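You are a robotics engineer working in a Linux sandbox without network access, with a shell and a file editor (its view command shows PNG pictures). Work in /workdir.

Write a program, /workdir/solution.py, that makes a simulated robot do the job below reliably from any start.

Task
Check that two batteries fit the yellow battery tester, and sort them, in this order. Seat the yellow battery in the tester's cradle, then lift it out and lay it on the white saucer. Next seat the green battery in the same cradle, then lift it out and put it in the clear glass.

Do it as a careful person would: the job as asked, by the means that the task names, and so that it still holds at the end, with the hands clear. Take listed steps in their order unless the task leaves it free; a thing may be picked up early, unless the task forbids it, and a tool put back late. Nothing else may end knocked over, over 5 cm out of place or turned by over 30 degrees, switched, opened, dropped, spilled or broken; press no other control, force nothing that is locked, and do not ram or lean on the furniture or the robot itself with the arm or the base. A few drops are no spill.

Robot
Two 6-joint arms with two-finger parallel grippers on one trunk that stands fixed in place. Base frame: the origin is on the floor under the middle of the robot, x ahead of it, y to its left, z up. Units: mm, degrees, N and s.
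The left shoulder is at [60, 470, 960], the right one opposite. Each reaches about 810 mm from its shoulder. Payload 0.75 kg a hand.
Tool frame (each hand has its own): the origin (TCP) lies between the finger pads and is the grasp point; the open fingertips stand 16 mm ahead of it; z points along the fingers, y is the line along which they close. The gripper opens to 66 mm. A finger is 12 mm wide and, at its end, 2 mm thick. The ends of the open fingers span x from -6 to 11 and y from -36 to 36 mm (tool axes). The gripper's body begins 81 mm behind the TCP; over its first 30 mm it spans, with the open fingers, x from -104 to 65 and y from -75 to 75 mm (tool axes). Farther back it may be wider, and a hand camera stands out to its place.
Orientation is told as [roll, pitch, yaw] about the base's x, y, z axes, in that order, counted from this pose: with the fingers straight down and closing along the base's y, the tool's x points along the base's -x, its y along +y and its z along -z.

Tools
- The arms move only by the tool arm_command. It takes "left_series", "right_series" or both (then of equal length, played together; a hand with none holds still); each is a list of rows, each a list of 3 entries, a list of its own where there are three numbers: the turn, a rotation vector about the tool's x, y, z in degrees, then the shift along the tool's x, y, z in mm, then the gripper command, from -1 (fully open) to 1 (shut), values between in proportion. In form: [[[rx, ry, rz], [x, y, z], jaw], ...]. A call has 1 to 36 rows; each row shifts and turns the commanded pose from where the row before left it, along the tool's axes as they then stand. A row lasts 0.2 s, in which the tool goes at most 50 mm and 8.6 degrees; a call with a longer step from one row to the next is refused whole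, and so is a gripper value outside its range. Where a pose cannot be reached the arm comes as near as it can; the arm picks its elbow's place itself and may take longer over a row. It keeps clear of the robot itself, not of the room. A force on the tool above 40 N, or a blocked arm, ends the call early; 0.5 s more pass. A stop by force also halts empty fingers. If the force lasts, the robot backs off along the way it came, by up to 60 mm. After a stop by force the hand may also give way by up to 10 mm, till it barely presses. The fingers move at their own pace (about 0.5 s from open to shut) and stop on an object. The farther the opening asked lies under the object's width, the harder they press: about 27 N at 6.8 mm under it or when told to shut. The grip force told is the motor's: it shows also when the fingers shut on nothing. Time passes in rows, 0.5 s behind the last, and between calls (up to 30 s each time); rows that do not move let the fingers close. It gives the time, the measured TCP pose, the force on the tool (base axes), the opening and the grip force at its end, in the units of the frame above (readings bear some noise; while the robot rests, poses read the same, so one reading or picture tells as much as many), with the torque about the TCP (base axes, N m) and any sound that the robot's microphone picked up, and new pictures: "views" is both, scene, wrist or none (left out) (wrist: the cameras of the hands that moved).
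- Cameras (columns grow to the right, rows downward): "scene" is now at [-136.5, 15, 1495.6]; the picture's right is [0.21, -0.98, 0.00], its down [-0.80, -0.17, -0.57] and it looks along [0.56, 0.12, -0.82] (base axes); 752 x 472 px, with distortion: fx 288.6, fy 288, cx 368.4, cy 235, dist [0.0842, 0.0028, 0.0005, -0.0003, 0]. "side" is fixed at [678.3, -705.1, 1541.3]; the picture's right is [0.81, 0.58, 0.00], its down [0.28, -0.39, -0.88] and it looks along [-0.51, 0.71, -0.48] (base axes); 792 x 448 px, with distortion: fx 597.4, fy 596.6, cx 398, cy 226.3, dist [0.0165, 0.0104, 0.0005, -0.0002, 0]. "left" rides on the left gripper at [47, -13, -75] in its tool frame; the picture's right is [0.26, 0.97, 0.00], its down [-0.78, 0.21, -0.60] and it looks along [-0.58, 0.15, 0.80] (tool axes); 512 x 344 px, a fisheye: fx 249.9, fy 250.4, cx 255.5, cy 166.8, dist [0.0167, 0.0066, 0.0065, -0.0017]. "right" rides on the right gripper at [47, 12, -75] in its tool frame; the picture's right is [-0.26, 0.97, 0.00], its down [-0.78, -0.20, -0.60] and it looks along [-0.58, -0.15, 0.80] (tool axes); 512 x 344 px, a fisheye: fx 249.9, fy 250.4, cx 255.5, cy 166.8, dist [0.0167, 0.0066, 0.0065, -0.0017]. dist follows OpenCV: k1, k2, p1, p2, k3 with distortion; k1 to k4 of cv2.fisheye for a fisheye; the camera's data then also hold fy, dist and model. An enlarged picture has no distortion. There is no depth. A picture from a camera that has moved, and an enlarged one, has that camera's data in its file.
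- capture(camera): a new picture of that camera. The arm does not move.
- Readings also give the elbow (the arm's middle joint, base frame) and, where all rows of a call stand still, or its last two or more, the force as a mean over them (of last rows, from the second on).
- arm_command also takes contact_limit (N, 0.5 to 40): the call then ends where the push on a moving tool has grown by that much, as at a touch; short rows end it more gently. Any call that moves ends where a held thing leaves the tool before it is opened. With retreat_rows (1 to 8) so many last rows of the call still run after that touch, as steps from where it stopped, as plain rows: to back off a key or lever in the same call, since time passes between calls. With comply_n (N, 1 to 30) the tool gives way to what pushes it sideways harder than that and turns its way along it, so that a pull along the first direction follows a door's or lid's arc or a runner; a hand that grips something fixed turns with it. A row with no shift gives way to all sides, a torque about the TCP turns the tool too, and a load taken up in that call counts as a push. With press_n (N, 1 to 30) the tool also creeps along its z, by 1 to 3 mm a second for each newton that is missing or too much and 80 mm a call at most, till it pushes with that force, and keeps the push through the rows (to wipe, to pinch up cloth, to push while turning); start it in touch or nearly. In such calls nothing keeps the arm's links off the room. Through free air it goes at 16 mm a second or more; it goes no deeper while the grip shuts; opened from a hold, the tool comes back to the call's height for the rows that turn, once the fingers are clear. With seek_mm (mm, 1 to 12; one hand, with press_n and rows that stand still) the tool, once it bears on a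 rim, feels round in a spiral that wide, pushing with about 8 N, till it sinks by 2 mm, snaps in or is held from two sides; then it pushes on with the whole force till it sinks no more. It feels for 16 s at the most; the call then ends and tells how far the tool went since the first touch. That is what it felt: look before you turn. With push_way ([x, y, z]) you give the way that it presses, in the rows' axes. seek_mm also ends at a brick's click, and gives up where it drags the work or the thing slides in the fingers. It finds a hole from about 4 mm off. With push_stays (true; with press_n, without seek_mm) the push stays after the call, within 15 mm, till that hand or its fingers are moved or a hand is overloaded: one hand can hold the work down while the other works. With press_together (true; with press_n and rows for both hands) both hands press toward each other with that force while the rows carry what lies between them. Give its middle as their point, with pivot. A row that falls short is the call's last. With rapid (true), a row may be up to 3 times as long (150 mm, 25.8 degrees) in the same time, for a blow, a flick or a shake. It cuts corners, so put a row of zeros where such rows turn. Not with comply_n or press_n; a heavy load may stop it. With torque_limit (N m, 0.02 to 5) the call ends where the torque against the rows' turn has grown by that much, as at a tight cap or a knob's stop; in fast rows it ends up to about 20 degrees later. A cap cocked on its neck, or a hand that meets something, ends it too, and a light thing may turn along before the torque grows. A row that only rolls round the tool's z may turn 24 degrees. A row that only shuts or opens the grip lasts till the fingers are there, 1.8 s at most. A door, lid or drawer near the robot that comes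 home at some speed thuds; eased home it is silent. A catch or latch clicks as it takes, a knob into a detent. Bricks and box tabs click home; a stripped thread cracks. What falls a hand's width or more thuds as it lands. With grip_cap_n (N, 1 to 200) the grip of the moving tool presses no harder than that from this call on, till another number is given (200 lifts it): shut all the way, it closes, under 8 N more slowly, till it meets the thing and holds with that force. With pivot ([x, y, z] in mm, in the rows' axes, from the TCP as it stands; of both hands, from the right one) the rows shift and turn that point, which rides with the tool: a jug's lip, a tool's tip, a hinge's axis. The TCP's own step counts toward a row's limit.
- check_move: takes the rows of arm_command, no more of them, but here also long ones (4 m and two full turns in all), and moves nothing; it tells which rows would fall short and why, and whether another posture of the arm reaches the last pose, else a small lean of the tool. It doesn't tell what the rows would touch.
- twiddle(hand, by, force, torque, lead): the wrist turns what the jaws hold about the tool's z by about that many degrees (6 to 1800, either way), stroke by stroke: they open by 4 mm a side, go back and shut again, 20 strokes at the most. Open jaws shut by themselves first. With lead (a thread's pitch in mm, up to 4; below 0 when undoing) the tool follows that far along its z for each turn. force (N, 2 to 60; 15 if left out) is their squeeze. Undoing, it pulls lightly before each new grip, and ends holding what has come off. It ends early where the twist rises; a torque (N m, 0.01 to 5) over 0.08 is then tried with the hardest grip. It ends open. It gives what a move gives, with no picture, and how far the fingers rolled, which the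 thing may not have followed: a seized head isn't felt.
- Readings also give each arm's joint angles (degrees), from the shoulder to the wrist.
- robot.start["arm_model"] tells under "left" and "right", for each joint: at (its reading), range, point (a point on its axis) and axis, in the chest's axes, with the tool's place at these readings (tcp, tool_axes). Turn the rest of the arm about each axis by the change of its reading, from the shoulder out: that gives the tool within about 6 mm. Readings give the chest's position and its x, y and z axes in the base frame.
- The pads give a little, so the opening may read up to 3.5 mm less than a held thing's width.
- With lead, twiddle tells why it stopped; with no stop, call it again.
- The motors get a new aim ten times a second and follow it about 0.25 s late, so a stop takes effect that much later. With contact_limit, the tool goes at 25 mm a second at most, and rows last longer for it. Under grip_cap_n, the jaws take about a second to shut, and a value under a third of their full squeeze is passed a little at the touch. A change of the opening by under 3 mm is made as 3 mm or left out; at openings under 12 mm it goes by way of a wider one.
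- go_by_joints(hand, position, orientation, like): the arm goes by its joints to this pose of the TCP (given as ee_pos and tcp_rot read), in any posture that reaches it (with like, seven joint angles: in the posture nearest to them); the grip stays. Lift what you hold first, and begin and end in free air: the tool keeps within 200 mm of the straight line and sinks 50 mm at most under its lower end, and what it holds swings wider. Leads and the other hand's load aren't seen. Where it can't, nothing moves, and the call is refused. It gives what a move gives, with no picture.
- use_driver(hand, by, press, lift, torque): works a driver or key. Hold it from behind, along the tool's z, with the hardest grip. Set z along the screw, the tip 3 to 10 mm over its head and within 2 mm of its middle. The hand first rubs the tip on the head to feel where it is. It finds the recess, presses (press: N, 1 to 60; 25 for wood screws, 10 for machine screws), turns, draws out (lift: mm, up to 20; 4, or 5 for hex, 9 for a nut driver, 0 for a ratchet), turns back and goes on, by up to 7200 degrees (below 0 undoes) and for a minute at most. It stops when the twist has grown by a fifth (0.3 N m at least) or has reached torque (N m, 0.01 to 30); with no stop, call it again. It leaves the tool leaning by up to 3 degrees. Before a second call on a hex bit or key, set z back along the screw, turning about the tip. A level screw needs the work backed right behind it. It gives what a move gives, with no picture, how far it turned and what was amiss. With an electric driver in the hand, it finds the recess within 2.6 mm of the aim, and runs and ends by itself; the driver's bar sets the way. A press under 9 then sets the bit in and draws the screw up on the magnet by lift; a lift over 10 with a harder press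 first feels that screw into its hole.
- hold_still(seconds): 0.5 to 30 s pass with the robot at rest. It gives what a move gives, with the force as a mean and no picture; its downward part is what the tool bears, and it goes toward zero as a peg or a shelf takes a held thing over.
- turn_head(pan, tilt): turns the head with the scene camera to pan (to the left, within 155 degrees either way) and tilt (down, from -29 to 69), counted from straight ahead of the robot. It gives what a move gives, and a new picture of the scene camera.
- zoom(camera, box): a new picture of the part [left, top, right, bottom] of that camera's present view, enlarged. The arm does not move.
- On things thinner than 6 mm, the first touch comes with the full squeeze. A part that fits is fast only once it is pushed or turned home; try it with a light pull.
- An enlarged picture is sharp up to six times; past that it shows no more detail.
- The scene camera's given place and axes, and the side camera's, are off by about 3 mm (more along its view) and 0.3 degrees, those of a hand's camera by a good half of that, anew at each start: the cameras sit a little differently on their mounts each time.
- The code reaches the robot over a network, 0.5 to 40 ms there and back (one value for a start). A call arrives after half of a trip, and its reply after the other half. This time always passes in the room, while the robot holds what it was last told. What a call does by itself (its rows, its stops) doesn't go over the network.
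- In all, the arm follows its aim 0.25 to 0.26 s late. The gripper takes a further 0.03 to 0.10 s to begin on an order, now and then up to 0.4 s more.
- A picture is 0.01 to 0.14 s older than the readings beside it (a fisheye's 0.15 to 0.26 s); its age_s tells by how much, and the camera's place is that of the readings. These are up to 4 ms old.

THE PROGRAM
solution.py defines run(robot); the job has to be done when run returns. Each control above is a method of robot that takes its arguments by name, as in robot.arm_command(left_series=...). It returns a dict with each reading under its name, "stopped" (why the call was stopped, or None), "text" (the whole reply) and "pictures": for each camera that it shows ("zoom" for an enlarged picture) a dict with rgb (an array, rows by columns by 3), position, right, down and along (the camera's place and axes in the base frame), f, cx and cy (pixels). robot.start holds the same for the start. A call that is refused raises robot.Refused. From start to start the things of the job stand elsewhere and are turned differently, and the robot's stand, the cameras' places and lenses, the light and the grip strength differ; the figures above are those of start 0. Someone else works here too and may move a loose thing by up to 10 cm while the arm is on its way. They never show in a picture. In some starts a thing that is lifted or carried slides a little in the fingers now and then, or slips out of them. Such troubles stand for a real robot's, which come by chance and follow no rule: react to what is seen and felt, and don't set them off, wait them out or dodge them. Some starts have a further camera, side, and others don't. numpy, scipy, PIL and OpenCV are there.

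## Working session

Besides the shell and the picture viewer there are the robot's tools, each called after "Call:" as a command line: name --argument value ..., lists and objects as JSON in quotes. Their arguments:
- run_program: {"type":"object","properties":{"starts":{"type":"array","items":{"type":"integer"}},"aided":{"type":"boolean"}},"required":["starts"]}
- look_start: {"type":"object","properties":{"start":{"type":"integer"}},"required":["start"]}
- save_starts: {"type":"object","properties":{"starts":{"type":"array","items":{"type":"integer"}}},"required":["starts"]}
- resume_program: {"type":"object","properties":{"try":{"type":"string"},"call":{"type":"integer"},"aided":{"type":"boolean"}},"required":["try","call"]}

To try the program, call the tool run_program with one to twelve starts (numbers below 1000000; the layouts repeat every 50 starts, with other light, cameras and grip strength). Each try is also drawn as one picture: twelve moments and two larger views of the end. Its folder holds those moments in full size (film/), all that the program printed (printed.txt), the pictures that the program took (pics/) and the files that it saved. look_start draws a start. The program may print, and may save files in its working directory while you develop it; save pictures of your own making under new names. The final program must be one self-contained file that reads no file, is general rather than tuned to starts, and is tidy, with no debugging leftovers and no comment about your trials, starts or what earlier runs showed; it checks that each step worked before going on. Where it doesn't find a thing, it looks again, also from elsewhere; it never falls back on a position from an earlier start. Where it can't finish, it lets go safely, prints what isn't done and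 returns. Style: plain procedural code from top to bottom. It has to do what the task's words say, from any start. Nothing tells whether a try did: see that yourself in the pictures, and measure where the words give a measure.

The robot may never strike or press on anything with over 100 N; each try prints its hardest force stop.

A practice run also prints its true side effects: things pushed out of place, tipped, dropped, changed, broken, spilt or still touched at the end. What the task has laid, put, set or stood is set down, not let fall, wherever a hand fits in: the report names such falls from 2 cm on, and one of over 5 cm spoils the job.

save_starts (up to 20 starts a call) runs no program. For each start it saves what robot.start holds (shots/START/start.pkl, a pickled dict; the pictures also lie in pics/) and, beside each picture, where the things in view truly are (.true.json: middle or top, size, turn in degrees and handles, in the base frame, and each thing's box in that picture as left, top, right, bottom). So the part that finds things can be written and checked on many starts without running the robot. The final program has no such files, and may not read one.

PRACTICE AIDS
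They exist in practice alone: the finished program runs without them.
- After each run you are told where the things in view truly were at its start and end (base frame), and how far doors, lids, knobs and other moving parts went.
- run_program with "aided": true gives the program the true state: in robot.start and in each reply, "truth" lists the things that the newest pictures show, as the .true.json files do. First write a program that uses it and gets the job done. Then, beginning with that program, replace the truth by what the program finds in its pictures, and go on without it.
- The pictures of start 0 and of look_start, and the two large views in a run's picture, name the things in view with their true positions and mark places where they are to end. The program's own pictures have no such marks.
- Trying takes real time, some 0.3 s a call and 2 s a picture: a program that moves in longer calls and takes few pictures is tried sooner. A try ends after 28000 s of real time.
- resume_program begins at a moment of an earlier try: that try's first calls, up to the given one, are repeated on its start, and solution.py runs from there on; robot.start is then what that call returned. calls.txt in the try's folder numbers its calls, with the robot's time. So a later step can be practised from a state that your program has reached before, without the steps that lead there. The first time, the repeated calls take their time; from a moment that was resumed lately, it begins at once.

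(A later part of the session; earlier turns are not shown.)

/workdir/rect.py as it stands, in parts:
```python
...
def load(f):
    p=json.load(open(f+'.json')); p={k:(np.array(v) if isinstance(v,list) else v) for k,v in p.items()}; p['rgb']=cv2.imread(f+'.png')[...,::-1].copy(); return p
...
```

```bash
cd /workdir && sed -n 420,800p core.py
```

```text
    """Where the arms or a held battery cover the thing."""
    solids = []
    for hand, arm in world.arms.items():
        parts = finger_solids(arm.gap) if name != "fingers" else []
        parts += [apply(world.frames[held], battery_points()) for held in world.holder
                  if world.holder[held] == hand and held != name]
        if camera == "scene":
            parts += [box_corners(*box) for box in HAND_BODY]
            joints = apply(arm.chest, chain(arm.model, arm.joints + arm.errors)[1][1:])
            cubes = [box_corners(joint - LINK_RADIUS, joint + LINK_RADIUS) for joint in joints]
            solids += [np.vstack(link) for link in zip(cubes, cubes[1:])]
        if camera in ("scene", hand):
            solids += [apply(tool_pose(world, hand), part) for part in parts]
    room = view_of(world, camera, "room")
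    return silhouette(picture, [apply(room, solid) for solid in solids])


def tester_change(world, picture, scale):
    """How much each pixel of a head camera's picture differs from the bare tester; below 0 where it is only shaded."""
    bare, bare_view = world.bare_tester
    view = view_of(world, "scene", "tester")
    marks = np.float32([pixels(bare, apply(bare_view, TESTER_BODY[4:])), pixels(picture, apply(view, TESTER_BODY[4:]))])
    now = log_colours(picture["rgb"])
    then = cv2.warpPerspective(log_colours(bare["rgb"]), cv2.getPerspectiveTransform(*marks), now.shape[1::-1])
    yellow = likeness(picture["rgb"], "tester", scale)
    top = silhouette(picture, [apply(view, TESTER_BODY[4:])]) & (yellow > 0.8)
    if top.any():
        then += np.median((now - then)[top], axis=0)
    slack = np.ones((3, 3))
    red, _, blue = cv2.split(now - np.clip(now, cv2.erode(then, slack), cv2.dilate(then, slack)))
    change = np.clip(2 * red + 1.4 * np.maximum(abs(blue - red) - 0.15, 0), -1, 2)
    near = np.minimum(5 * cv2.GaussianBlur(np.maximum(change, 0), (0, 0), 6 * scale), 1)
    return np.minimum(change + near * (yellow - 1), 1)


def colour_of(world, picture, camera, name, scale):
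    """The likeness to the thing, unknown where it is hidden or cannot be told from the tester."""
    colour = likeness(picture["rgb"], name, scale)
    if name == "yellow battery":
        body = silhouette(picture, [apply(view_of(world, camera, "tester"), TESTER_BODY)])
        comparable = camera == "scene" and (camera, "tester") in world.just_seen
        colour[body] = tester_change(world, picture, scale)[body] if comparable else np.nan
    colour[hidden_pixels(world, picture, camera, name)] = np.nan
    return colour


def measure(world, picture, camera, name):
    """Correct the estimate by the thing's outline in this picture; False if the thing is not where it is expected."""
    expected = view_of(world, camera, name)
    if unit(expected[:3, 3])[2] < 0.35:
        return False
    size = len(world.covariance)
    slopes = np.zeros((6, size))
    for state in {camera, camera + " camera", name} & set(STATES):
        for index in range(size)[slot(state)]:
            slopes[:, index] = 100 * twist(inv(expected) @ view_of(world, camera, name, 0.01 * np.eye(size)[index]))
    eye = inv(expected)[:3, 3]
    depth_doubt, turn_doubt = {"tester": (0.003, 0.25), "fingers": (0.002, 0.2)}.get(name, (0.008, 0.8))
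    spread = slopes @ world.covariance @ slopes.T + np.diag([0.25 ** 2] * 3 + [turn_doubt ** 2] * 3)
    spread[:3, :3] += np.outer(eye, eye) * depth_doubt ** 2
    gap = world.arms[camera].gap if camera in HANDS else 0
    colour = colour_of(world, picture, camera, name, drawn_outline(picture, expected, name, gap)[3])
    change, left_over, share = fit_outline(picture, colour, expected, spread, name, gap, 0.4 if camera in HANDS else 0.7)
    if share < 0.5 or change @ inv(spread) @ change > 40:
        return False
    gain = world.covariance @ slopes.T @ inv(spread)
    world.covariance -= gain @ (spread - left_over) @ gain.T
    correction = gain @ change
    for hand, arm in world.arms.items():
        arm.errors = arm.errors + correction[slot(hand)]
    for state in world.frames:
        world.frames[state] = frame_of(world, state, correction)
    world.just_seen.add((camera, name))
    return True


def enlarge(world, camera, points):
    """An enlarged picture of these points (given in the camera's frame), at most six times."""
    lens = world.lenses[camera]
    size = np.array(lens["rgb"].shape[1::-1])
    places = np.clip(pixels(lens, points), 0, size)
    half = np.clip(np.ptp(places, axis=0) / 2 + (20 if camera in HANDS else 4), size / 12, size / 2)
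    middle = np.clip((places.min(axis=0) + places.max(axis=0)) / 2, half, size - half)
    box = [int(round(edge)) for edge in (*(middle - half), *(middle + half))]
    return world.robot.zoom(camera=camera, box=box)["pictures"]["zoom"]


def look(world, camera, *names):
    """Measure these things in one picture; tells for each whether it was seen where it is expected."""
    gap = world.arms[camera].gap if camera in HANDS else 0
    views = [view_of(world, camera, name) for name in names]
    points = [apply(view, outline(name, inv(view)[:3, 3], gap)[0]) for name, view in zip(names, views)]
    picture = enlarge(world, camera, np.vstack(points))
    return [measure(world, picture, camera, name) for name in names]


# ---------------------------------------------------------------- finding things

def face_counter(world):
    way = np.r_[np.mean(SEARCH_AREA, axis=1), COUNTER] - world.lenses["scene"]["position"]
    pan, tilt = np.degrees([np.arctan2(way[1], way[0]), np.arctan2(-way[2], norm(way[:2]))])
    world.lenses["scene"] = world.robot.turn_head(pan=float(pan), tilt=float(tilt))["pictures"]["scene"]
    assume(world, "scene camera", np.eye(4), (3, 3, 6, 0.35, 0.35, 0.35))


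def ground(world, places, parts=TESTER_PARTS):
    """How high the counter, the saucer or the tester is at each place."""
    heights = np.full(len(places), COUNTER)
    if "saucer" in world.frames:
        radius = norm(places[:, :2] - world.frames["saucer"][:2, 3], axis=1)
        heights += np.interp(radius, SAUCER_RADII, SAUCER_HEIGHTS, right=0)
    if "tester" in world.frames:
        local = apply(inv(world.frames["tester"]), np.c_[places[:, :2], heights])
        for middle, half, *_ in parts:
            heights[np.all(abs(local - middle)[:, :2] < half[:2], axis=1)] = COUNTER + TESTER_HEIGHT + middle[2] + half[2]
    return heights


def likely_places(world, picture, camera, name):
    """The poses at which the picture looks most like the thing, best first."""
    foot, level, turns = {"tester": (TESTER_HEIGHT, TESTER_HEIGHT, range(0, 360, 5)), "glass": (0, GLASS_HEIGHT, [0]),
                          "saucer": (0, SAUCER_HEIGHTS[-1], [0])}.get(name, (BATTERY_RADIUS, BATTERY_RADIUS, range(0, 180, 10)))
    room = view_of(world, camera, "room")
    scale = 0.8 * picture["f"] / (inv(room)[2, 3] - COUNTER - level)
    colour = np.nan_to_num(colour_of(world, picture, camera, name, np.clip(scale, 0.5, 5)))
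    x, y = np.meshgrid(np.arange(*SEARCH_AREA[0]), np.arange(*SEARCH_AREA[1]), indexing="ij")
    relief = cv2.dilate(ground(world, np.c_[x.ravel(), y.ravel()], TESTER_PARTS[:1]).reshape(x.shape), np.ones((11, 11)))
    base = relief if name in BATTERIES else np.full(x.shape, COUNTER)
    plane = apply(room, np.c_[x.ravel(), y.ravel(), base.ravel() + level])
    from_above = sample(colour, pixels(picture, plane), 0).reshape(x.shape)
    scores = []
    for turn in turns:
        points, normals = (apply(pose(turn=(0, 0, turn)), part) for part in outline(name, np.array([1.0, 1, 2000])))
        radius = int(abs(points[:, :2]).max()) + 8
        kernel = np.zeros((2 * radius + 1, 2 * radius + 1), np.float32)
        for offset, weight in ((-1.8, 1), (2 if name == "tester" else 3, -1)):
            cells = np.round(points + offset * normals).astype(int) + radius
            np.add.at(kernel, (cells[:, 0], cells[:, 1]), weight / len(points))
        scores.append(cv2.filter2D(from_above, -1, kernel, borderType=cv2.BORDER_CONSTANT))
    best, best_turn = np.max(scores, axis=0), np.argmax(scores, axis=0)
    if name == "glass":
        best[relief > COUNTER] = 0
    if name in world.frames and name not in BATTERIES:
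        best[np.hypot(x - world.frames[name][0, 3], y - world.frames[name][1, 3]) > 220] = 0
    places = []
    while len(places) < 4 and best.max() > 0.2:
        cell = np.unravel_index(best.argmax(), best.shape)
        places.append(pose((x[cell], y[cell], base[cell] + foot), (0, 0, turns[best_turn[cell]])))
        best[np.hypot(x - x[cell], y - y[cell]) < 12] = 0
    return places


def shift_doubt(name):
    return np.array([3, 3, 0, 0, 0, 0 if name in ("glass", "saucer") else 3])


def revisit(world, camera, name):
    """Whether the thing shows about where it was."""
    if name not in world.frames:
        return False
    if (camera, name) not in world.just_seen:
        doubt(world, name, shift_doubt(name))
        look(world, camera, name)
    return (camera, name) in world.just_seen


def search(world, camera, name):
    """Look for the thing on all of the counter that the camera sees; False if it does not show."""
    if camera == "scene":
        area = box_corners(*zip(*SEARCH_AREA, (COUNTER, COUNTER + GLASS_HEIGHT)))
        picture = enlarge(world, camera, apply(view_of(world, camera, "room"), area))
    else:
        picture = world.robot.capture(camera=camera)["pictures"][camera]
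    frames, covariance = dict(world.frames), world.covariance.copy()
    for place in likely_places(world, picture, camera, name):
        assume(world, name, place, 2 * shift_doubt(name) + (0, 0, 0.2, 0.05, 0.05, 0.01))
        if look(world, camera, name)[0]:
            return True
    world.frames, world.covariance = frames, covariance
    return False


def keep_track(world, *names):
    """Bring the places of these things up to date, as far as the head camera sees them now."""
    for name in names:
        if not revisit(world, "scene", name):
            search(world, "scene", name)


def locate(world, hand, name):
    """Make sure where the thing is now; if it does not show, move the hand and look again with both cameras."""
    for across in (None, 0, -170, 170, -60):
        if across is not None:
            low = max(apply(tool_pose(world, hand), GRIP_POINT)[2], COUNTER + 60) if world.holder else COUNTER + 200
            x, y = np.mean(SEARCH_AREA, axis=1) + (-80, across)
            options = [(lift + abs(heading + 90) / 9, pose((x, y, low + lift), (0, 0, heading)) @ FINGERS_DOWN)
                       for lift in range(0, 101, 20) for heading in (-45, -90, -135)]
            travel(world, hand, choose(world, hand, options, world.arms[hand].gap))
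        if name in BATTERIES:
            keep_track(world, "tester")
        if any(way(world, camera, name) for way in (revisit, search) for camera in ("scene", hand)):
            return
    raise LookupError(f"the {name} is not to be seen")


def insist(world, hand, name, seen):
    """End this attempt if the thing was not seen in its place, once it is found anew."""
    if not seen:
        locate(world, hand, name)
        raise RuntimeError(f"the {name} was not where it had been seen")


# ---------------------------------------------------------------- room for the hand

def distances(world, points, leave_out=()):
    """About how far each point is from the counter and the things on it."""
    nearest = points[:, 2] - COUNTER
    for name in {"tester", "saucer", "glass", *BATTERIES} & set(world.frames) - set(world.holder) - set(leave_out):
        local = apply(inv(world.frames[name]), points)
        radius = norm(local[:, :2], axis=1)
        if name == "tester":
            apart = np.min([np.c_[abs(local - middle)[:, :2] - half[:2], local[:, 2] - middle[2] - half[2]].max(axis=1)
                            for middle, half, *_ in TESTER_PARTS], axis=0)
        elif name == "saucer":
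            apart = np.maximum(radius - SAUCER_RADII[-1], local[:, 2] - np.interp(radius, SAUCER_RADII, SAUCER_HEIGHTS))
        elif name == "glass":
            apart = np.maximum(radius - GLASS_RIM - GLASS_WALL, local[:, 2] - GLASS_HEIGHT)
        else:
            apart = np.maximum(abs(local[:, 0]) - BATTERY_HALF, norm(local[:, 1:], axis=1) - BATTERY_RADIUS)
        nearest = np.minimum(nearest, apart)
    return nearest


def counter_middle(world):
    """How far ahead of the robot the working part of the counter is."""
    return world.frames["tester"][0, 3] if "tester" in world.frames else np.mean(SEARCH_AREA[0])


def awkwardness(world, hand, target, points, leave_out):
    """A cost for a pose: too little room, reaching far over the counter, or a stretched arm."""
    arm = world.arms[hand]
    reach = norm(stretch(arm, target))
    if reach > FULL_REACH - 8:
        return np.inf
    placed = apply(target, points)
    wanted = np.clip((FINGER[0][0] - points[:, 2]) / 4, 0, 20)
    lack = max(0, (wanted - distances(world, placed, leave_out)).max())
    crowding = max(0, 130 - norm(placed[:, :2] - arm.shoulder[:2], axis=1).min())
    overreach = max(0, placed[:, 0].max() - counter_middle(world) - 170)
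    return 2 * lack + 0.3 * lack ** 2 + crowding + 0.5 * overreach + 0.5 * max(0, reach - EASY_REACH)


def choose(world, hand, options, gap, leave_out=()):
    """The tool pose of the cheapest of the options (cost, tool pose) that the arm can take."""
    arm, points = world.arms[hand], hand_points(gap)
    rated = sorted(((cost + awkwardness(world, hand, target, points, leave_out), target) for cost, target in options),
                   key=lambda option: option[0])
    best = np.inf, None
    for cost, target in rated:
        if cost >= best[0]:
            break
        joints = posture(arm, target)
        cost += 0.02 * abs(joints[5] - arm.joints[5])
        if abs(joints[5]) < 165 and 15 < joints[4] < 120 and abs(joints[3]) < 100 and cost < best[0]:
            best = cost, target
    if best[1] is None:
        raise RuntimeError("the place is out of reach")
    return best[1]


# ---------------------------------------------------------------- moving

def play(world, hand, aims, gap=None):
    """Send the motors through these joint aims and wait for the arm to rest."""
    arm = world.arms[hand]
    arm.asked_gap = arm.asked_gap if gap is None else gap
    jaw = float(np.clip(1 - arm.asked_gap / 33, -1, 1))
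    steps = [arm.aim]
    for aim in aims:
        step = twist(inv(forward(arm, steps[-1])) @ forward(arm, aim))
        steps += list(np.linspace(steps[-1], aim, 2 + int(max(norm(step[:3]) / 40, norm(step[3:]) / 7.5)))[1:])
    steps += [steps[-1]] * 3
    world.just_seen.clear()
    for first in range(0, len(steps) - 1, 36):
        part = steps[first:first + 37]
        moves = [twist(inv(forward(arm, before)) @ forward(arm, after)) for before, after in zip(part, part[1:])]
        reply = world.robot.arm_command(**{hand + "_series": [[move[3:].tolist(), move[:3].tolist(), jaw] for move in moves]})
        joints = inverse(arm, read_pose(reply, hand), np.array(reply[hand + "_joint angles"])[JOINTS])
        doubt(world, hand, 0.025 * np.sqrt(abs(joints - arm.joints)))
        arm.aim, arm.joints, arm.gap = part[-1], joints, reply[hand + "_finger_gap"]
        trouble = reply["stopped"] or ("out of reach" if "out of reach" in reply["text"] else None)
        if trouble:
            arm.aim = joints
        for name in [name for name in world.holder if world.holder[name] == hand and arm.gap < 7]:
            del world.holder[name], world.frames[name]
            trouble = f"the {name} slipped out of the fingers"
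        if trouble:
            raise RuntimeError(trouble)


def follow(world, hand, path):
    """Move through these true joint angles, aiming each motor past them by the lag that its friction makes."""
    arm = world.arms[hand]
    before, reached, run, aims = arm.joints, arm.joints, np.zeros(6), []
    for joints in path:
        step = joints - arm.errors - reached
        step[(abs(step) < LEAST_STEP) & (step * run <= 0)] = 0
        run = np.where(run * step < 0, step, run + step)
        reached = reached + step
        aims.append(reached + arm.sag + np.sign(run) * FRICTION)
    play(world, hand, aims)
    lag = arm.aim - arm.joints
    moved = np.sign(run) * (run + arm.joints - reached) > 0.1
    arm.sag = np.where(moved, lag - np.sign(run) * FRICTION, np.clip(arm.sag, lag - FRICTION, lag + FRICTION))


def miss_of(world, hand, target):
    return apply(target, GRIP_POINT) - apply(tool_pose(world, hand), GRIP_POINT)


def go_straight(world, hand, target, pace=5.0, stiff=True):
    """Go to a nearby pose in a straight line, by about so many millimetres a row."""
    arm, here = world.arms[hand], tool_pose(world, hand)
    way, path = twist(inv(here) @ target), [arm.joints + arm.errors]
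    count = 1 + int(max(norm(way[:3]) / pace, norm(way[3:]) / 4))
    for share in np.arange(1, count + 1) / count:
        path.append(inverse(arm, here @ pose(share * way[:3], share * way[3:]), path[-1], stiff))
    follow(world, hand, path[1:])


def line_up(world, hand, target, tolerance):
    """Shift sideways until the fingertips are over their place in the target."""
    for _ in range(4):
        miss = miss_of(world, hand, target)
        if norm(miss[:2]) < tolerance:
            break
        go_straight(world, hand, raised(target, -miss[2]), pace=2)


def lower(world, hand, target, tolerance, slack=4):
    """Come down gently on a pose from just above it, with a second push if the hand stays too high."""
    line_up(world, hand, target, tolerance)
    go_straight(world, hand, target, pace=2)
    if miss_of(world, hand, target)[2] < -slack:
        go_straight(world, hand, raised(target, 1), pace=2)


def hovering(world, hand, target, height):
    """The pose from which the hand comes down so far to the target with a stiff elbow."""
    arm = world.arms[hand]
    return forward(arm, inverse(arm, raised(target, height), posture(arm, target), stiff=True))


def rise(world, hand, height, stiff=True):
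    go_straight(world, hand, raised(tool_pose(world, hand), height), 6, stiff)


def crossing(arm, start, end, level, detour):
    """Joint angles from one pose to the other, with the fingertips no lower than the level and bowed out along x."""
    first, last = inverse(arm, start, arm.joints), posture(arm, end)
    count = 2 + int(max((norm(end[:3, 3] - start[:3, 3]) + abs(detour)) / 16, abs(last - first).max() / 5, 2))
    path = []
    for share in np.interp(np.arange(count + 3), (0, 2, count, count + 2), (0, 1, count - 1, count)) / count:
        joints = first + share * (last - first)
        between = forward(arm, joints)
        shift = detour * np.sin(np.pi * share), 0, max(0, level - apply(between, GRIP_POINT)[2])
        path.append(inverse(arm, pose(shift) @ between, joints))
    return path


def travel(world, hand, target, up_first=False):
    """Go up, across and down to a pose in free air, no higher than need be; a battery is carried round the glass."""
    arm, here = world.arms[hand], tool_pose(world, hand)
    points = np.vstack([hand_points(arm.gap)] + [apply(world.frames[name], battery_points())
                                                 for name in world.holder if world.holder[name] == hand])
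    heights = [apply(end, GRIP_POINT)[2] for end in (here, target)]
    wanted = np.clip(min(distances(world, apply(end, points)).min() for end in (here, target)) - 2, 15, 22)
    ahead = (here[0, 3] + target[0, 3]) / 2 - counter_middle(world)
    detours = [0] + [detour for detour in (-30, 30, -60, 60) if world.holder and -125 < ahead + detour < 90]
    best = -np.inf, None, None
    for lift, detour in sorted(product(range(0, 161, 20), detours), key=lambda way: way[0] + 0.7 * abs(way[1])):
```

```bash
cd /workdir && sed -n 800,1250p core.py; cat dev.py
```

```text
    for lift, detour in sorted(product(range(0, 161, 20), detours), key=lambda way: way[0] + 0.7 * abs(way[1])):
        level = (heights[1] if up_first else min(heights)) + lift
        ends = [raised(end, max(0, level - height)) for end, height in zip((here, target), heights)]
        path = crossing(arm, *ends, level, detour)
        room = min(distances(world, apply(forward(arm, joints), points)).min() for joints in path)
        if room > best[0] + 1 or room >= wanted:
            best = room, ends[0], path
        if room >= wanted:
            break
    _, above, path = best
    if norm(miss_of(world, hand, above)) > 5:
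        go_straight(world, hand, above, 14, stiff=False)
    follow(world, hand, path)
    if norm(miss_of(world, hand, target)) > 10:
        go_straight(world, hand, target, 12, stiff=False)


def stand_back(world, hand):
    """Take the hand up and to its own side, clear of the things and of the other hand."""
    arm = world.arms[hand]
    target = pose(arm.shoulder, (0, 0, -25 if hand == "left" else 10)) @ pose((280, 0, 170)) @ FINGERS_DOWN
    if norm(miss_of(world, hand, target)) > 80:
        travel(world, hand, target)
    return True


# ---------------------------------------------------------------- taking a battery

def grasp_options(battery, tip_drop, wanted_pitch):
    """Tool poses that hold the battery across its axis with the lowest fingertip so far under its middle."""
    axis = battery[:3, 0]
    heading = np.degrees(np.arctan2(axis[1], axis[0]))
    tips = np.vstack([solid[:4] for solid in finger_solids(2 * BATTERY_RADIUS, FINGER[:2])])
    leans = list(product((0, -7, 7, -15, 15), (0, -3.5, 3.5))) if tip_drop > 3 else [(0, 0)]
    options = []
    for flip, pitch, (roll, aside) in product((0, 180), range(-40, 41, 5), leans):
        along = pose(turn=(0, 0, heading + flip))
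        target = along @ pose(turn=(roll, 0, 0)) @ pose(turn=(0, pitch, 0)) @ FINGERS_DOWN
        # A leaning hand that is to lower the battery end first takes it near the other end.
        off_middle = np.sign(pitch) * 15 * np.sign(axis @ along[:3, 0]) if wanted_pitch else 0
        turned = apply(target, tips)
        lowest = np.r_[turned.mean(axis=0)[:2], turned[:, 2].min()]
        sideways = along[:3, 1] * (tip_drop * np.tan(np.radians(roll)) + aside)
        target[:3, 3] = battery[:3, 3] + off_middle * axis + sideways - (0, 0, tip_drop) - lowest
        options.append((0.8 * abs(abs(pitch) - wanted_pitch) + 1.2 * abs(roll) + 3 * abs(aside), target))
    return options


def in_cradle(world, name):
    """Whether both ends of the battery are between the cradle's rails and its end plates."""
    ends = apply(inv(world.frames["tester"]) @ world.frames[name], [(-BATTERY_HALF, 0, 0), (BATTERY_HALF, 0, 0)])
    return bool(np.all(abs(ends - (0, 0, BATTERY_RADIUS)) < (4.7, 29, 2.5)))


def measure_held(world, hand, name, *others):
    """See how the battery sits in the fingers, and whether the other things are where they are expected."""
    doubt(world, name, (1, 0.1, 0.3, 0, 1, 0.3))
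    seen = look(world, hand, *others, name)
    if not seen[-1]:
        doubt(world, name, (5, 0.3, 2, 0, 12, 1))
        look(world, hand, name)
    return all(seen[:-1])


def pick(world, hand, name, wanted_pitch):
    arm = world.arms[hand]
    local = (inv(world.frames["tester"]) @ world.frames[name])[:3, 3]
    on_tester = np.all((TESTER_BODY[0, :2] < local[:2]) & (local[:2] < TESTER_BODY[-1, :2]))
    seated = in_cradle(world, name)
    if seated:
        world.frames[name] = world.frames["tester"] @ pose((0, local[1], BATTERY_RADIUS), (0, 0, 90))
    guide, gap = "tester" if on_tester else name, CRADLE_GAP if seated else APPROACH_GAP
    under_tips = apply(world.frames[name], fill(box_corners((-7, -gap / 2 - 2, 0), (7, gap / 2 + 2, 0)), (5, 15, 1)))
    drops = world.frames[name][2, 3] - ground(world, under_tips)
    tip_drop = drops.min(where=drops > 1, initial=BATTERY_RADIUS) - (0.7 if on_tester else 2)
    target = choose(world, hand, grasp_options(world.frames[name], tip_drop, wanted_pitch), gap, [name])
    grasp = inv(world.frames[guide]) @ target
    if abs(arm.gap - gap) > 2:
        play(world, hand, [], gap)
    if not seated or norm(twist(inv(tool_pose(world, hand)) @ hovering(world, hand, target, 30))) > 12:
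        travel(world, hand, hovering(world, hand, target, 40))
    insist(world, hand, guide, look(world, hand, "fingers", guide)[1])
    go_straight(world, hand, raised(world.frames[guide] @ grasp, 12))
    insist(world, hand, guide, look(world, hand, "fingers", guide)[1])
    if seated:
        line_up(world, hand, world.frames[guide] @ grasp, 0.9)
        go_straight(world, hand, raised(world.frames[guide] @ grasp, -3), pace=2.5)
    else:
        lower(world, hand, world.frames[guide] @ grasp, 1.5, slack=2.2)
    play(world, hand, [arm.aim] * 2, 0)
    doubt(world, "tester", NUDGE)
    if not 9 < arm.gap < 17:
        raise RuntimeError(f"the fingers did not close on the {name}")
    held = inv(tool_pose(world, hand)) @ world.frames[name]
    axis = unit(held[:3, 0] * (1, 0, 1))
    held[:3, :3], held[1, 3] = np.c_[axis, (0, 1, 0), np.cross(axis, (0, 1, 0))], 0
    world.holder[name] = hand
    if seated:
        world.tested.add(name)
    assume(world, name, held, (1, 0.3, 0.7, 0.01, 2, 1))
    rise(world, hand, 30)


# ---------------------------------------------------------------- putting a battery down

def let_go(world, hand, name, gap):
    """Open the fingers a little, and expect the battery to lie level under them."""
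    lying = tool_pose(world, hand) @ world.frames[name]
    del world.holder[name]
    heading = np.degrees(np.arctan2(lying[1, 0], lying[0, 0]))
    height = ground(world, lying[None, :3, 3], TESTER_PARTS[:1])[0] + BATTERY_RADIUS
    assume(world, name, pose((*lying[:2, 3], height), (0, 0, heading)), (2, 2, 0.2, 0.01, 0.2, 5))
    play(world, hand, [world.arms[hand].aim] * 3, gap)


def cradle_pose(world, name, flip, roll, height, ahead=0):
    """The tool's pose that holds the battery along the cradle, its underside so high over the floor."""
    held = world.frames[name]
    upright = 0 if held[2, 2] < 0 else 180
    lying = pose((ahead, 0, BATTERY_RADIUS + height), (0, 0, flip)) @ pose(turn=(upright + roll, 0, 0))
    return world.frames["tester"] @ lying @ inv(held)


def seat(world, hand, name):
    arm = world.arms[hand]
    ways = list(product((90, -90), (0, -7, 7, -14, 14)))
    options = [(1.5 * abs(roll), cradle_pose(world, name, flip, roll, 3)) for flip, roll in ways]
    target = choose(world, hand, options, CRADLE_GAP)
    flip, roll = next(way for way, option in zip(ways, options) if option[1] is target)
    # Just short of the tester, the battery stands out against the counter.
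    travel(world, hand, cradle_pose(world, name, flip, roll, 24, ahead=-46))
    insist(world, hand, "tester", measure_held(world, hand, name, "tester"))
    go_straight(world, hand, hovering(world, hand, cradle_pose(world, name, flip, roll, 4), 14), 7, stiff=False)
    insist(world, hand, "tester", look(world, hand, "tester")[0])
    tips = apply(inv(world.frames["tester"]) @ cradle_pose(world, name, flip, roll, 0), hand_points(RELEASE_GAP))
    target = cradle_pose(world, name, flip, roll, max(0.5, RAIL_HEIGHT + 1.8 - tips[:, 2].min()))
    lower(world, hand, target, 1.1)
    miss = miss_of(world, hand, target)
    if norm(miss[:2]) > 3.5 or miss[2] < -4:
        raise RuntimeError(f"the {name} did not go down into the cradle")
    let_go(world, hand, name, CRADLE_GAP)
    for _ in range(3):
        if arm.gap > CRADLE_GAP - 4:
            break
        # The fingertips are caught between the rails and would lift the tester.
        play(world, hand, [], 0)
        rise(world, hand, 3)
        play(world, hand, [arm.aim] * 3, CRADLE_GAP)
    rise(world, hand, 30)


def resting(world, name, target, level):
    """The target at the height where the held battery, or a fingertip, is just over the level."""
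    points = np.vstack([apply(world.frames[name], battery_points()), *finger_solids(CRADLE_GAP, FINGER[:2])])
    return raised(target, level + 2.5 - apply(target, points)[:, 2].min())


def laying_options(world, hand, name, place, spread):
    """Tool poses that lay the held battery on a level place, or up to the spread short of it."""
    held = world.frames[name]
    outward = unit((place - world.arms[hand].shoulder) * (1, 1, 0))
    options = []
    for heading, lean in product(range(0, 360, 10), range(0, 56, 5)):
        target = pose(turn=lean * np.cross(outward, (0, 0, 1))) @ pose(turn=(0, 0, heading)) @ FINGERS_DOWN
        target = resting(world, name, pose(place - (target @ held)[:3, 3]) @ target, place[2])
        drop = (target @ held)[2, 3] - place[2] - BATTERY_RADIUS
        options += [(2 * drop + 0.3 * lean + 0.02 * short ** 2, pose(-short * outward) @ target)
                    for short in {0, spread / 2, spread}]
    return options


def lay_on_saucer(world, hand, name):
    well = apply(world.frames["saucer"], (0, 0, SAUCER_HEIGHTS[0]))
    target = choose(world, hand, laying_options(world, hand, name, well, 22), RELEASE_GAP)
    placing = inv(world.frames["saucer"]) @ target
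    travel(world, hand, hovering(world, hand, target, 35))
    insist(world, hand, "saucer", measure_held(world, hand, name, "saucer"))
    target = resting(world, name, world.frames["saucer"] @ placing, well[2])
    go_straight(world, hand, raised(target, 10))
    lower(world, hand, target, 5)
    let_go(world, hand, name, RELEASE_GAP + 2)
    rise(world, hand, 35)


def on_saucer(world, name):
    return norm((world.frames[name] - world.frames["saucer"])[:2, 3]) < SAUCER_RADII[2]


def lay_aside(world, hand):
    """Lay a battery that is still held on a free part of the counter."""
    for name in list(world.holder):
        places = np.array([(counter_middle(world) - 70, y, COUNTER) for y in range(0, 300, 20)])
        place = places[distances(world, places + (0, 0, 60)).argmax()]
        target = choose(world, hand, laying_options(world, hand, name, place, 0), RELEASE_GAP)
        travel(world, hand, hovering(world, hand, target, 30))
        lower(world, hand, target, 5)
        let_go(world, hand, name, RELEASE_GAP + 2)
        rise(world, hand, 35)
    return True


def glass_options(world, name):
    """Tool poses that hold the battery as low in the glass as the fingers go without touching it."""
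    held = world.frames[name]
    battery = apply(held, battery_points())
    points = np.vstack([battery, hand_points(RELEASE_GAP)])
    inside = GLASS_RIM - GLASS_WALL / 2 - 2.5
    radii = (0, GLASS_FLOOR_RADIUS - 2.5, inside, inside + 1, inside + 16, inside + 30)
    floors = (GLASS_FLOOR + 1, GLASS_FLOOR + 1, GLASS_HEIGHT, GLASS_HEIGHT + 3, GLASS_HEIGHT + 10, 0)
    options = []
    for pitch in range(-35, 36, 5):
        trials = []
        for offset in range(-20, 21):
            target = pose(turn=(0, pitch, 0)) @ FINGERS_DOWN
            target[:3, 3] = (offset, 0, 0) - apply(target, GRIP_POINT)
            placed = apply(target, points)
            target = raised(target, (np.interp(norm(placed[:, :2], axis=1), radii, floors) - placed[:, 2]).max())
            heights = apply(target, battery)[:, 2]
            trials.append((heights.min() + heights.mean() - 2 * GLASS_FLOOR + 0.1 * abs(pitch), target))
        cost, target = min(trials, key=lambda trial: trial[0])
        options += [(cost, world.frames["glass"] @ pose(turn=(0, 0, heading)) @ target) for heading in range(0, 360, 15)]
    return options


def put_in_glass(world, hand, name):
    measure_held(world, hand, name)
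    planned = apply(world.frames[name], battery_points())
    target = choose(world, hand, glass_options(world, name), RELEASE_GAP, ["glass"])
    placing = inv(world.frames["glass"]) @ target
    depth = GLASS_HEIGHT - apply(placing, planned)[:, 2].min()
    travel(world, hand, raised(target, depth + 20), up_first=True)
    for height in (depth + 4, 15, 0):
        insist(world, hand, "glass", measure_held(world, hand, name, "glass"))
        if height and abs(apply(world.frames[name], battery_points()) - planned).max() > 4:
            raise RuntimeError(f"the {name} has slid in the fingers")
        line_up(world, hand, world.frames["glass"] @ placing, 1.2 + height / 30)
        go_straight(world, hand, raised(world.frames["glass"] @ placing, height), 4, stiff=not height)
    let_go(world, hand, name, RELEASE_GAP)
    del world.frames[name]
    rise(world, hand, 15)
    rise(world, hand, 55, stiff=False)


def in_glass(world, camera, name):
    """Whether the battery's colour shows just over the middle of the glass's floor."""
    grid = np.array([(x, y, GLASS_FLOOR + 9) for x, y in product(range(-18, 19), repeat=2) if np.hypot(x, y) <= 18])
    points = apply(view_of(world, camera, "glass"), grid)
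    picture = enlarge(world, camera, points)
    return np.sum(sample(colour_of(world, picture, camera, name, 1), pixels(picture, points)) > 0.4) > 70


# ---------------------------------------------------------------- the job

def survey(world, hand):
    """Find the things, and learn the arm's errors by looking at the tester from two poses."""
    face_counter(world)
    locate(world, hand, "tester")
    if world.bare_tester is None:
        view = view_of(world, "scene", "tester")
        world.bare_tester = enlarge(world, "scene", apply(view, TESTER_BODY)), view
    for name in ("saucer", "glass", *BATTERIES):
        locate(world, hand, name)
    stand_back(world, "right")
    look(world, hand, "fingers")
    for heading, height in ((-45, 150), (-100, 120)):
        travel(world, hand, world.frames["tester"] @ pose((30, -20, height), (0, 0, heading)) @ FINGERS_DOWN)
        keep_track(world, "tester")
        insist(world, hand, "tester", look(world, hand, "fingers", "tester")[1])
    return True


def sort_battery(world, hand, name, place):
    """Do the next thing that the battery needs; True once it has been seated and is seen in its place."""
    if name not in world.holder:
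        tested = name in world.tested
        locate(world, hand, place if tested else "tester")
        if tested and place == "glass" and (in_glass(world, "scene", name) or in_glass(world, hand, name)):
            return True
        locate(world, hand, name)
        if tested and place == "saucer" and on_saucer(world, name):
            return True
        keep_track(world, "glass")
        pick(world, hand, name, 35 if place == "glass" and (tested or in_cradle(world, name)) else 0)
    place = place if name in world.tested else "tester"
    keep_track(world, *dict.fromkeys((place, "glass")))
    {"tester": seat, "saucer": lay_on_saucer, "glass": put_in_glass}[place](world, hand, name)
    return False


def recover(world, hand):
    """After a mishap, free the fingers of anything but a battery and take them up a little."""
    arm = world.arms[hand]
    doubt(world, hand, JOINT_DOUBT / 5)
    if not world.holder and arm.gap > arm.asked_gap + 3:
        play(world, hand, [], arm.gap + 6)
    room = distances(world, apply(tool_pose(world, hand), hand_points(arm.gap))).min()
    if room < 15:
        rise(world, hand, 25)


def persist(world, step, hand, *details):
    """Repeat a step until it tells that it is done; False if it has to be given up."""
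    troubled = False
    for _ in range(ATTEMPTS):
        try:
            if troubled:
                recover(world, hand)
            if step(world, hand, *details):
                return True
            troubled = False
        except (RuntimeError, np.linalg.LinAlgError, world.robot.Refused) as trouble:
            print(f"Trying again: {trouble}")
            troubled = True
        except LookupError as trouble:
            print(f"Giving up: {trouble}")
            break
    return False


def run(robot):
    world, hand = new_world(robot), "left"
    to_do = list(zip(BATTERIES, ("saucer", "glass")))
    first = to_do[0]
    if persist(world, survey, hand):
        while to_do and persist(world, sort_battery, hand, *to_do[0]):
            to_do.pop(0)
    if not to_do and not persist(world, sort_battery, hand, *first):
        to_do = [first]
    persist(world, lay_aside, hand)
    persist(world, stand_back, hand)
    for name, place in to_do:
        if name not in world.tested:
            print(f"Not done: seating the {name} in the tester.")
        print(f"Not done: taking the {name} to the {place}.")
    if not to_do:
        print("Done: both batteries fit the tester; the yellow one is on the saucer and the green one in the glass.")

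# ---- dev harness
import pickle, copy, traceback
np.set_printoptions(precision=1, suppress=True, linewidth=200)
_L=[]; _last={}
def _wrap(fn):
    f=globals()[fn]
    def g(world,*a,**k):
        print('>>',fn,[x for x in a if isinstance(x,(str,int,float))],'call',_last.get('n'))
        if fn=='let_go':
            b=tool_pose(world,a[0])@world.frames[a[1]]; print('   RELEASE mid',b[:3,3],'low %.1f'%apply(b,battery_points())[:,2].min(),'axis',np.round(b[:3,0]*100),'toolz',np.round(tool_pose(world,a[0])[:3,2]*100))
        return f(world,*a,**k)
    globals()[fn]=g
for _f in ('pick','seat','lay_on_saucer','put_in_glass','search','sort_battery','recover','stand_back','let_go','travel'): _wrap(_f)
_fit=fit_outline
def fit_outline(picture,colour,expected,spread,name,gap,ls):
    o=_fit(picture,colour,expected,spread,name,gap,ls); _last['fit']=(o,expected,spread,gap); return o
_measure=measure
def measure(world,picture,camera,name,*a,**k):
    snap=copy.deepcopy({k:v for k,v in vars(world).items() if k not in('robot','lenses','bare_tester')})
    ok=_measure(world,picture,camera,name,*a,**k); o,e,sp,gap=_last['fit']
    print(f'  M{len(_L)} {camera} {name} {"ok" if ok else "FAIL"} share {o[2]:.2f} chi {o[0]@inv(sp)@o[0]:.0f} d',o[0],'at',world.frames[name][:3,3] if name in world.frames else '', 'err',world.arms[camera].errors if camera in HANDS else '')
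    _L.append(dict(picture=picture,camera=camera,name=name,ok=ok,expected=e,spread=sp,gap=gap,view=e@pose(o[0][:3],o[0][3:]),world=dict(snap,bare_tester=world.bare_tester),lenses=dict(world.lenses)))
    return ok
_gs=go_straight
def go_straight(world,hand,target,*a,**k):
    o=_gs(world,hand,target,*a,**k); print('  go',apply(target,GRIP_POINT),'miss',miss_of(world,hand,target),'tilt',twist(inv(target)@tool_pose(world,hand))[3:],'F %.0f'%norm(_last['r'][hand+'_wrist_force']),'c%d'%_last['n']); return o
_follow=follow
def follow(world,hand,path):
    a=world.arms[hand];b=a.joints.copy();_follow(world,hand,path)
    print('    J want',np.array2string(path[-1]-a.errors-b,precision=2),'off',np.array2string(a.joints-path[-1]+a.errors,precision=2),'lag',np.array2string(a.aim-a.joints,precision=2),'el %.0f'%a.joints[2],'gap',a.gap)
_play=play
def play(world,hand,aims,gap=None):
    _play(world,hand,aims,gap)
    if gap is not None: print('  gap',gap,'->',world.arms[hand].gap,'F',_last['r'][hand+'_finger_force'])
_choose=choose
def choose(world,hand,*a,**k):
    o=_choose(world,hand,*a,**k); print('  choose',hand,np.round(o[:3,2]*100),posture(world.arms[hand],o),'reach %.0f'%norm(stretch(world.arms[hand],o))); return o
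class _R:
    def __init__(s,r): s._r=r; s.start=r.start; s.Refused=r.Refused; _last['n']=0
    def __getattr__(s,n):
        def f(**k):
            r=getattr(s._r,n)(**k); _last['n']+=1
            if n=='arm_command':
                _last['r']=r
                x=[l for l in r['text'].split('\n') if not l.startswith(('left_','right_','left joints','right joints','clock','chest','head'))]
                if x or r['stopped']: print('  !! call',_last['n'],r['clock'],r['stopped'],x,r['left_ee_pos'],r['left_finger_gap'],r['left_wrist_force'])
            return r
        return f
_run=run
def run(robot):
    import io,contextlib
    buf=io.StringIO()
    try:
        with contextlib.redirect_stdout(buf):
            try: _run(_R(robot))
            except Exception: print(traceback.format_exc())
    finally:
        pickle.dump(_L,open('log.pkl','wb')); open('log.txt','w').write(buf.getvalue())
        print('\n'.join(l[:160] if l[:4]!='Done' else 'Done' for l in buf.getvalue().split('\n') if not l.startswith((' ','>>')))[-600:])
```

```bash
cd /workdir && grep -n -E '!!|Trying|choose|>> (pick|put_in|seat|lay)' runs/016_start1122/log.txt | cut -c1-520 | head -40
```

```text
26:>> pick ['left', 'yellow battery', 0] call 21
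27:  choose left [   0.    0. -100.] [ 61.   31.1  76.1  -0.   72.9 -14.3] reach 511
44:>> seat ['left', 'yellow battery'] call 31
45:  choose left [  -0.   -1. -100.] [ 47.8  19.1  91.3   0.3  69.3 -42.2] reach 464
64:>> pick ['left', 'yellow battery', 0] call 41
65:  choose left [   0.    0. -100.] [ 47.8  19.2  91.3  -0.   69.5 -41.6] reach 464
81:>> lay_on_saucer ['left', 'yellow battery'] call 50
82:  choose left [ 17. -47. -87.] [ 71.   41.1  61.6  -0.3  47.3 -88.9] reach 548
112:  choose left [   0.    0. -100.] [ 55.2  16.5  64.1  -0.   99.4 -34.8] reach 543
118:>> pick ['left', 'green battery', 0] call 72
119:  choose left [   3.   -8. -100.] [ 22.4 -13.9 137.9   4.7  52.8 -51.6] reach 272
138:>> seat ['left', 'green battery'] call 83
139:  choose left [  -0.    9. -100.] [ 49.   20.6  89.2  -3.3  74.  140.4] reach 471
162:>> pick ['left', 'green battery', 35] call 97
163:  choose left [ -1.  57. -82.] [ 57.3  42.6  58.2 -18.7 108.9 146.6] reach 556
184:>> put_in_glass ['left', 'green battery'] call 109
187:  choose left [ 13. -22. -97.] [ 30.3  -5.8 118.    9.   55.  145.9] reach 361
189:  !! call 112 151.2 None ['left hand out of reach, approached as far as the arm can: row 7 (row 7: joint 5 at its end (1 is at the shoulder); short by 7.0 mm and 0.0 degrees)'] [349.6, 128.9, 1032.9] 12.7 [-14.6, 23.8, -10.5]
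190:Trying again: out of reach
194:>> put_in_glass ['left', 'green battery'] call 113
196:  choose left [ 13. -22. -97.] [ 30.4  -5.8 118.    9.   55.  146. ] reach 361
198:  !! call 115 152.6 None ['left hand out of reach, approached as far as the arm can: row 1 (row 1: joint 5 at its end (1 is at the shoulder); short by 9.0 mm and 0.0 degrees)'] [349.4, 129.2, 1033.9] 12.7 [3.1, -7.1, 3.5]
199:Trying again: out of reach
203:>> put_in_glass ['left', 'green battery'] call 116
205:  choose left [ 13. -22. -97.] [ 30.4  -5.9 118.1   9.   55.  146. ] reach 361
207:  !! call 118 153.8 None ['left hand out of reach, approached as far as the arm can: row 1 (row 1: joint 5 at its end (1 is at the shoulder); short by 10.0 mm and 0.0 degrees)'] [349.4, 129.2, 1033.9] 12.7 [1.3, -1.9, -0.3]
208:Trying again: out of reach
212:>> put_in_glass ['left', 'green battery'] call 119
214:  choose left [ 13. -22. -97.] [ 30.4  -5.9 118.1   9.   55.  146. ] reach 361
216:  !! call 121 155.1 None ['left hand out of reach, approached as far as the arm can: row 1 (row 1: joint 5 at its end (1 is at the shoulder); short by 10.0 mm and 0.0 degrees)'] [349.7, 129.5, 1033.9] 12.7 [0.4, -1.7, -1.2]
217:Trying again: out of reach
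221:>> put_in_glass ['left', 'green battery'] call 122
223:  choose left [ 13. -22. -97.] [ 30.4  -5.9 118.1   9.   55.  146. ] reach 361
225:  !! call 124 156.5 None ['left hand out of reach, approached as far as the arm can: row 1 (row 1: joint 5 at its end (1 is at the shoulder); short by 10.0 mm and 0.0 degrees)'] [350.0, 130.8, 1032.2] 12.7 [12.7, -21.3, 6.7]
226:Trying again: out of reach
230:>> put_in_glass ['left', 'green battery'] call 125
232:  choose left [ 13. -22. -97.] [ 30.4  -5.9 118.1   9.   55.  146. ] reach 361
234:  !! call 127 157.7 None ['left hand out of reach, approached as far as the arm can: row 1 (row 1: joint 5 at its end (1 is at the shoulder); short by 8.0 mm and 0.0 degrees)'] [349.9, 131.9, 1031.6] 12.7 [11.3, -18.3, 2.4]
235:Trying again: out of reach
239:>> put_in_glass ['left', 'green battery'] call 128
```

```bash
cd /workdir && grep -n -E '!!|Trying|choose|>> (pick|put_in|seat|lay)' runs/016_start313/log.txt | cut -c1-420 | head -30; python -c "
import pickle,glob
s=pickle.load(open(sorted(glob.glob('shots/*/start.pkl'))[0],'rb'));print(s['arm_model']['left'])"
```

```text
26:>> pick ['left', 'yellow battery', 0] call 21
27:  choose left [   0.    0. -100.] [64.4 22.9 89.8  0.  67.3 28.3] reach 469
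46:>> seat ['left', 'yellow battery'] call 33
47:  choose left [  -0.   -1. -100.] [ 47.4  19.1  91.7   0.3  68.9 -42.8] reach 463
68:>> pick ['left', 'yellow battery', 0] call 44
69:  choose left [   0.    0. -100.] [ 47.7  19.3  91.2  -0.   69.5 -42.2] reach 464
87:>> lay_on_saucer ['left', 'yellow battery'] call 54
88:  choose left [ 17. -30. -94.] [ 60.2  39.   62.5  -0.3  58.5 -89.7] reach 546
111:>> pick ['left', 'green battery', 0] call 67
112:  choose left [  8. -49. -87.] [  7.3  -9.9 140.9  40.6  47.6  78.8] reach 258
133:>> seat ['left', 'green battery'] call 80
134:  choose left [ -0.  50. -87.] [ 55.8  37.2  66.6 -16.6 101.4 -33.7] reach 537
158:>> pick ['left', 'green battery', 35] call 94
159:  choose left [ -0.  57. -82.] [ 57.7  44.1  56.2 -18.9 109.4 -33.8] reach 560
175:>> put_in_glass ['left', 'green battery'] call 103
177:  choose left [ 13. -22. -97.] [ 23.4  -1.4 113.1  10.6  56.7 -41.6] reach 382
179:  !! call 105 137.6 None ['left hand out of reach, approached as far as the arm can: row 8 (row 8: joint 5 at its end (1 is at the shoulder); short by 14.0 mm and 0.0 degrees)'] [350.5, 124.0, 1028.7] 12.8 [-9.3, 14.7, -5.8]
180:Trying again: out of reach
185:>> put_in_glass ['left', 'green battery'] call 107
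187:  choose left [ 13. -22. -97.] [ 23.4  -1.4 113.1  10.6  56.7 -41.6] reach 382
189:  !! call 109 139.1 None ['left hand out of reach, approached as far as the arm can: row 2 (row 2: joint 5 at its end (1 is at the shoulder); short by 9.0 mm and 0.0 degrees)'] [350.1, 124.0, 1030.2] 12.8 [2.4, -4.6, 2.4]
190:Trying again: out of reach
195:>> put_in_glass ['left', 'green battery'] call 111
197:  choose left [ 13. -22. -97.] [ 23.4  -1.4 113.1  10.6  56.7 -41.6] reach 382
199:  !! call 113 140.5 None ['left hand out of reach, approached as far as the arm can: row 1 (row 1: joint 5 at its end (1 is at the shoulder); short by 8.0 mm and 0.0 degrees)'] [350.3, 124.4, 1029.6] 12.8 [11.8, -17.4, 4.5]
200:Trying again: out of reach
205:>> put_in_glass ['left', 'green battery'] call 115
207:  choose left [ 13. -22. -97.] [ 23.4  -1.4 113.1  10.6  56.7 -41.6] reach 382
209:  !! call 117 142.0 None ['left hand out of reach, approached as far as the arm can: row 2 (row 2: joint 5 at its end (1 is at the shoulder); short by 9.0 mm and 0.0 degrees)'] [350.1, 124.4, 1029.5] 12.8 [11.7, -18.8, 2.6]
210:Trying again: out of reach
{'at': [49.24, 4.26, 0.0, 65.52, -0.03, 110.89, 49.2], 'range': [[-175.0, 175.0], [-104.0, 70.0], [0.0, 0.0], [2.0, 178.0], [-175.0, 175.0], [-105.0, 126.0], [-175.0, 175.0]], 'point': [[60.0, 470.0, -48.0], [60.0, 470.0, 0.0], [60.0, 470.0, 0.0], [113.3, 408.2, 294.8], [235.8, 266.0, 363.9], [297.1, 194.9, 398.5], [296.4, 195.9, 293.7]], 'axis': [[0.0, 0.0, -1.0], [0.7574, 0.6529, 0.0], [0.0, 0.0, 0.0], [0.7574, 0.6529, 0.0], [-0.6127, 0.7107, -0.3457], [0.7573, 0.6531, 0.0005], [0.0071, -0.0091, 0.9999]], 'slides': [False, False, False, False, False, False, False], 'tcp': [295.8, 196.8, 198.7], 'tool_axes': [[-1.0, -0.0003, 0.0063], [-0.0003, 1.0, 0.0091],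 [-0.0063, 0.0091, -0.9999]]}
```

```bash
cd /workdir && grep -v '^    J' runs/016_start111/log.txt | awk '/pick \[.left., .green battery., 35/{p=1} p' | cut -c1-330 | head -70; ls runs/016_start111
```

```text
>> pick ['left', 'green battery', 35] call 95
  choose left [   0.    9. -100.] [ 50.2  38.4  59.3  -3.3  86.2 -40.5] reach 553
>> travel ['left'] call 95
  M53 left fingers ok share 0.93 chi 0 d [ 0.1  0.  -0.1  0.1 -0.   0. ] at  err [ 0.9  0.1 -0.4 -1.6 -0.3  0.9]
  M54 left tester ok share 0.99 chi 1 d [-0.3 -0.2 -0.2 -0.  -0.  -0.2] at [400.2  98.8 898.3] err [ 0.9  0.1 -0.4 -1.6 -0.2  0.9]
  go [399.9  84.9 919.3] miss [-0.2  0.6 -0.6] tilt [-0.8 -0.4  0.1] F 18 c98
  M55 left fingers ok share 0.85 chi 0 d [ 0.1 -0.  -0.   0.1 -0.  -0. ] at  err [ 0.9  0.1 -0.4 -1.6 -0.2  0.9]
  M56 left tester ok share 0.97 chi 1 d [-0.1  0.2 -0.   0.  -0.2 -0. ] at [400.1  98.9 898.3] err [ 0.9  0.1 -0.4 -1.6 -0.2  0.9]
  go [399.8  85.  904.3] miss [-0.7  0.9 -3. ] tilt [ 0.2  0.  -0.1] F 5 c100
  gap 0 -> 12.5 F 33.3
  go [401.   84.4 937.2] miss [ 1.2 -0.7  6.8] tilt [-1.  -1.1 -0. ] F 9 c102
  M57 scene glass ok share 0.76 chi 0 d [ 2.3  0.9 -2.6  0.  -0.1  0. ] at [405.7 228.  880. ] err 
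>> put_in_glass ['left', 'green battery'] call 103
  M58 left green battery ok share 0.83 chi 6 d [ 1.5  0.7  0.4  0.  -2.6 -1.2] at [20.6  0.4 15.6] err [ 0.9  0.1 -0.4 -1.6 -0.2  0.9]
  choose left [ 21. -37. -91.] [ 30.3   4.3 107.9  16.6  47.1 -38.9] reach 403
>> travel ['left'] call 104
  !! call 105 129.7 stopped in row 6 (left hand): the held thing left the tool; the commanded pose is now the measured one ['stopped in row 6 (left hand): the held thing left the tool; the commanded pose is now the measured one'] [400.7, 81.3, 995.1] 0.0 [13.4, -17.3, 7.3]
Trying again: the green battery slipped out of the fingers
>> recover ['left'] call 105
>> sort_battery ['left', 'green battery', 'glass'] call 105
  M59 scene glass ok share 0.77 chi 0 d [ 2.2  0.9 -2.7  0.  -0.   0. ] at [405.6 228.  880. ] err 
  M60 scene tester ok share 0.88 chi 0 d [-0.5  0.9 -0.5 -0.  -0.1 -0.5] at [399.1  99.7 898.3] err 
>> search ['scene', 'green battery'] call 109
  M61 scene green battery FAIL share 0.05 chi 10 d [ 12.4 -12.9   0.8  -0.   -0.1  -4.3] at [199.  148.  886.9] err 
  M62 scene green battery FAIL share 0.03 chi 11 d [19.7 -2.7  1.1 -0.  -0.1 -0.2] at [205.  159.  886.9] err 
  M63 scene green battery FAIL share 0.02 chi 11 d [ 15.8 -11.5   1.   -0.   -0.1  -3.3] at [193.  137.  886.9] err 
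  M64 scene green battery FAIL share 0.00 chi 0 d [0. 0. 0. 0. 0. 0.] at [187.  126.  886.9] err 
>> search ['left', 'green battery'] call 114
  choose left [   0.    0. -100.] [ 55.2  16.6  64.   -0.   99.5 -34.8] reach 543
>> travel ['left'] call 115
  go [ 310.   113.5 1068. ] miss [-0.4  0.6  4. ] tilt [ 0.2  0.2 -0.2] F 23 c117
  M65 scene tester ok share 0.89 chi 0 d [ 0.4  0.1 -0.5  0.  -0.1  0. ] at [399.1  99.6 898.3] err 
>> search ['scene', 'green battery'] call 118
>> search ['left', 'green battery'] call 119
Trying again: the place is out of reach
>> recover ['left'] call 120
>> sort_battery ['left', 'green battery', 'glass'] call 120
  M66 scene glass ok share 0.69 chi 0 d [ 1.9  0.8 -1.9  0.1 -0.2  0. ] at [405.9 228.1 880. ] err 
>> search ['scene', 'green battery'] call 123
>> search ['left', 'green battery'] call 124
  choose left [   0.    0. -100.] [ 55.2  16.6  64.   -0.   99.5 -34.8] reach 543
>> travel ['left'] call 125
  M67 scene tester ok share 0.90 chi 0 d [ 0.3  0.1 -0.4 -0.  -0.1 -0.1] at [399.   99.6 898.3] err 
>> search ['scene', 'green battery'] call 127
>> search ['left', 'green battery'] call 128
Trying again: the place is out of reach
>> recover ['left'] call 129
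>> sort_battery ['left', 'green battery', 'glass'] call 129
  M68 scene glass ok share 0.70 chi 1 d [ 2.3  1.1 -1.6  0.4 -0.6  0. ] at [406.7 228.6 880. ] err 
>> search ['scene', 'green battery'] call 132
>> search ['left', 'green battery'] call 133
  choose left [   0.    0. -100.] [ 55.2  16.6  64.   -0.   99.5 -34.8] reach 543
>> travel ['left'] call 134
  M69 scene tester ok share 0.91 chi 0 d [ 0.4  0.1 -0.5 -0.  -0.1  0. ] at [399.   99.6 898.3] err 
>> search ['scene', 'green battery'] call 136
>> search ['left', 'green battery'] call 137
Trying again: the place is out of reach
>> recover ['left'] call 138
>> sort_battery ['left', 'green battery', 'glass'] call 138
  M70 scene glass ok share 0.75 chi 0 d [ 0.7  0.1 -1.9  0.1 -0.1  0. ] at [405.7 228.1 880. ] err 
>> search ['scene', 'green battery'] call 141
>> search ['left', 'green battery'] call 142
  choose left [   0.    0. -100.] [ 55.2  16.6  64.   -0.   99.5 -34.8] reach 543
>> travel ['left'] call 143
  M71 scene tester ok share 0.90 chi 0 d [ 0.3  0.  -0.3 -0.  -0.1  0. ] at [399.   99.6 898.3] err 
>> search ['scene', 'green battery'] call 145
>> search ['left', 'green battery'] call 146
Trying again: the place is out of reach
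>> recover ['left'] call 147
>> sort_battery ['left', 'green battery', 'glass'] call 147
calls.txt
film
film.png
log.pkl
log.txt
pics
printed.txt
solution.py
```

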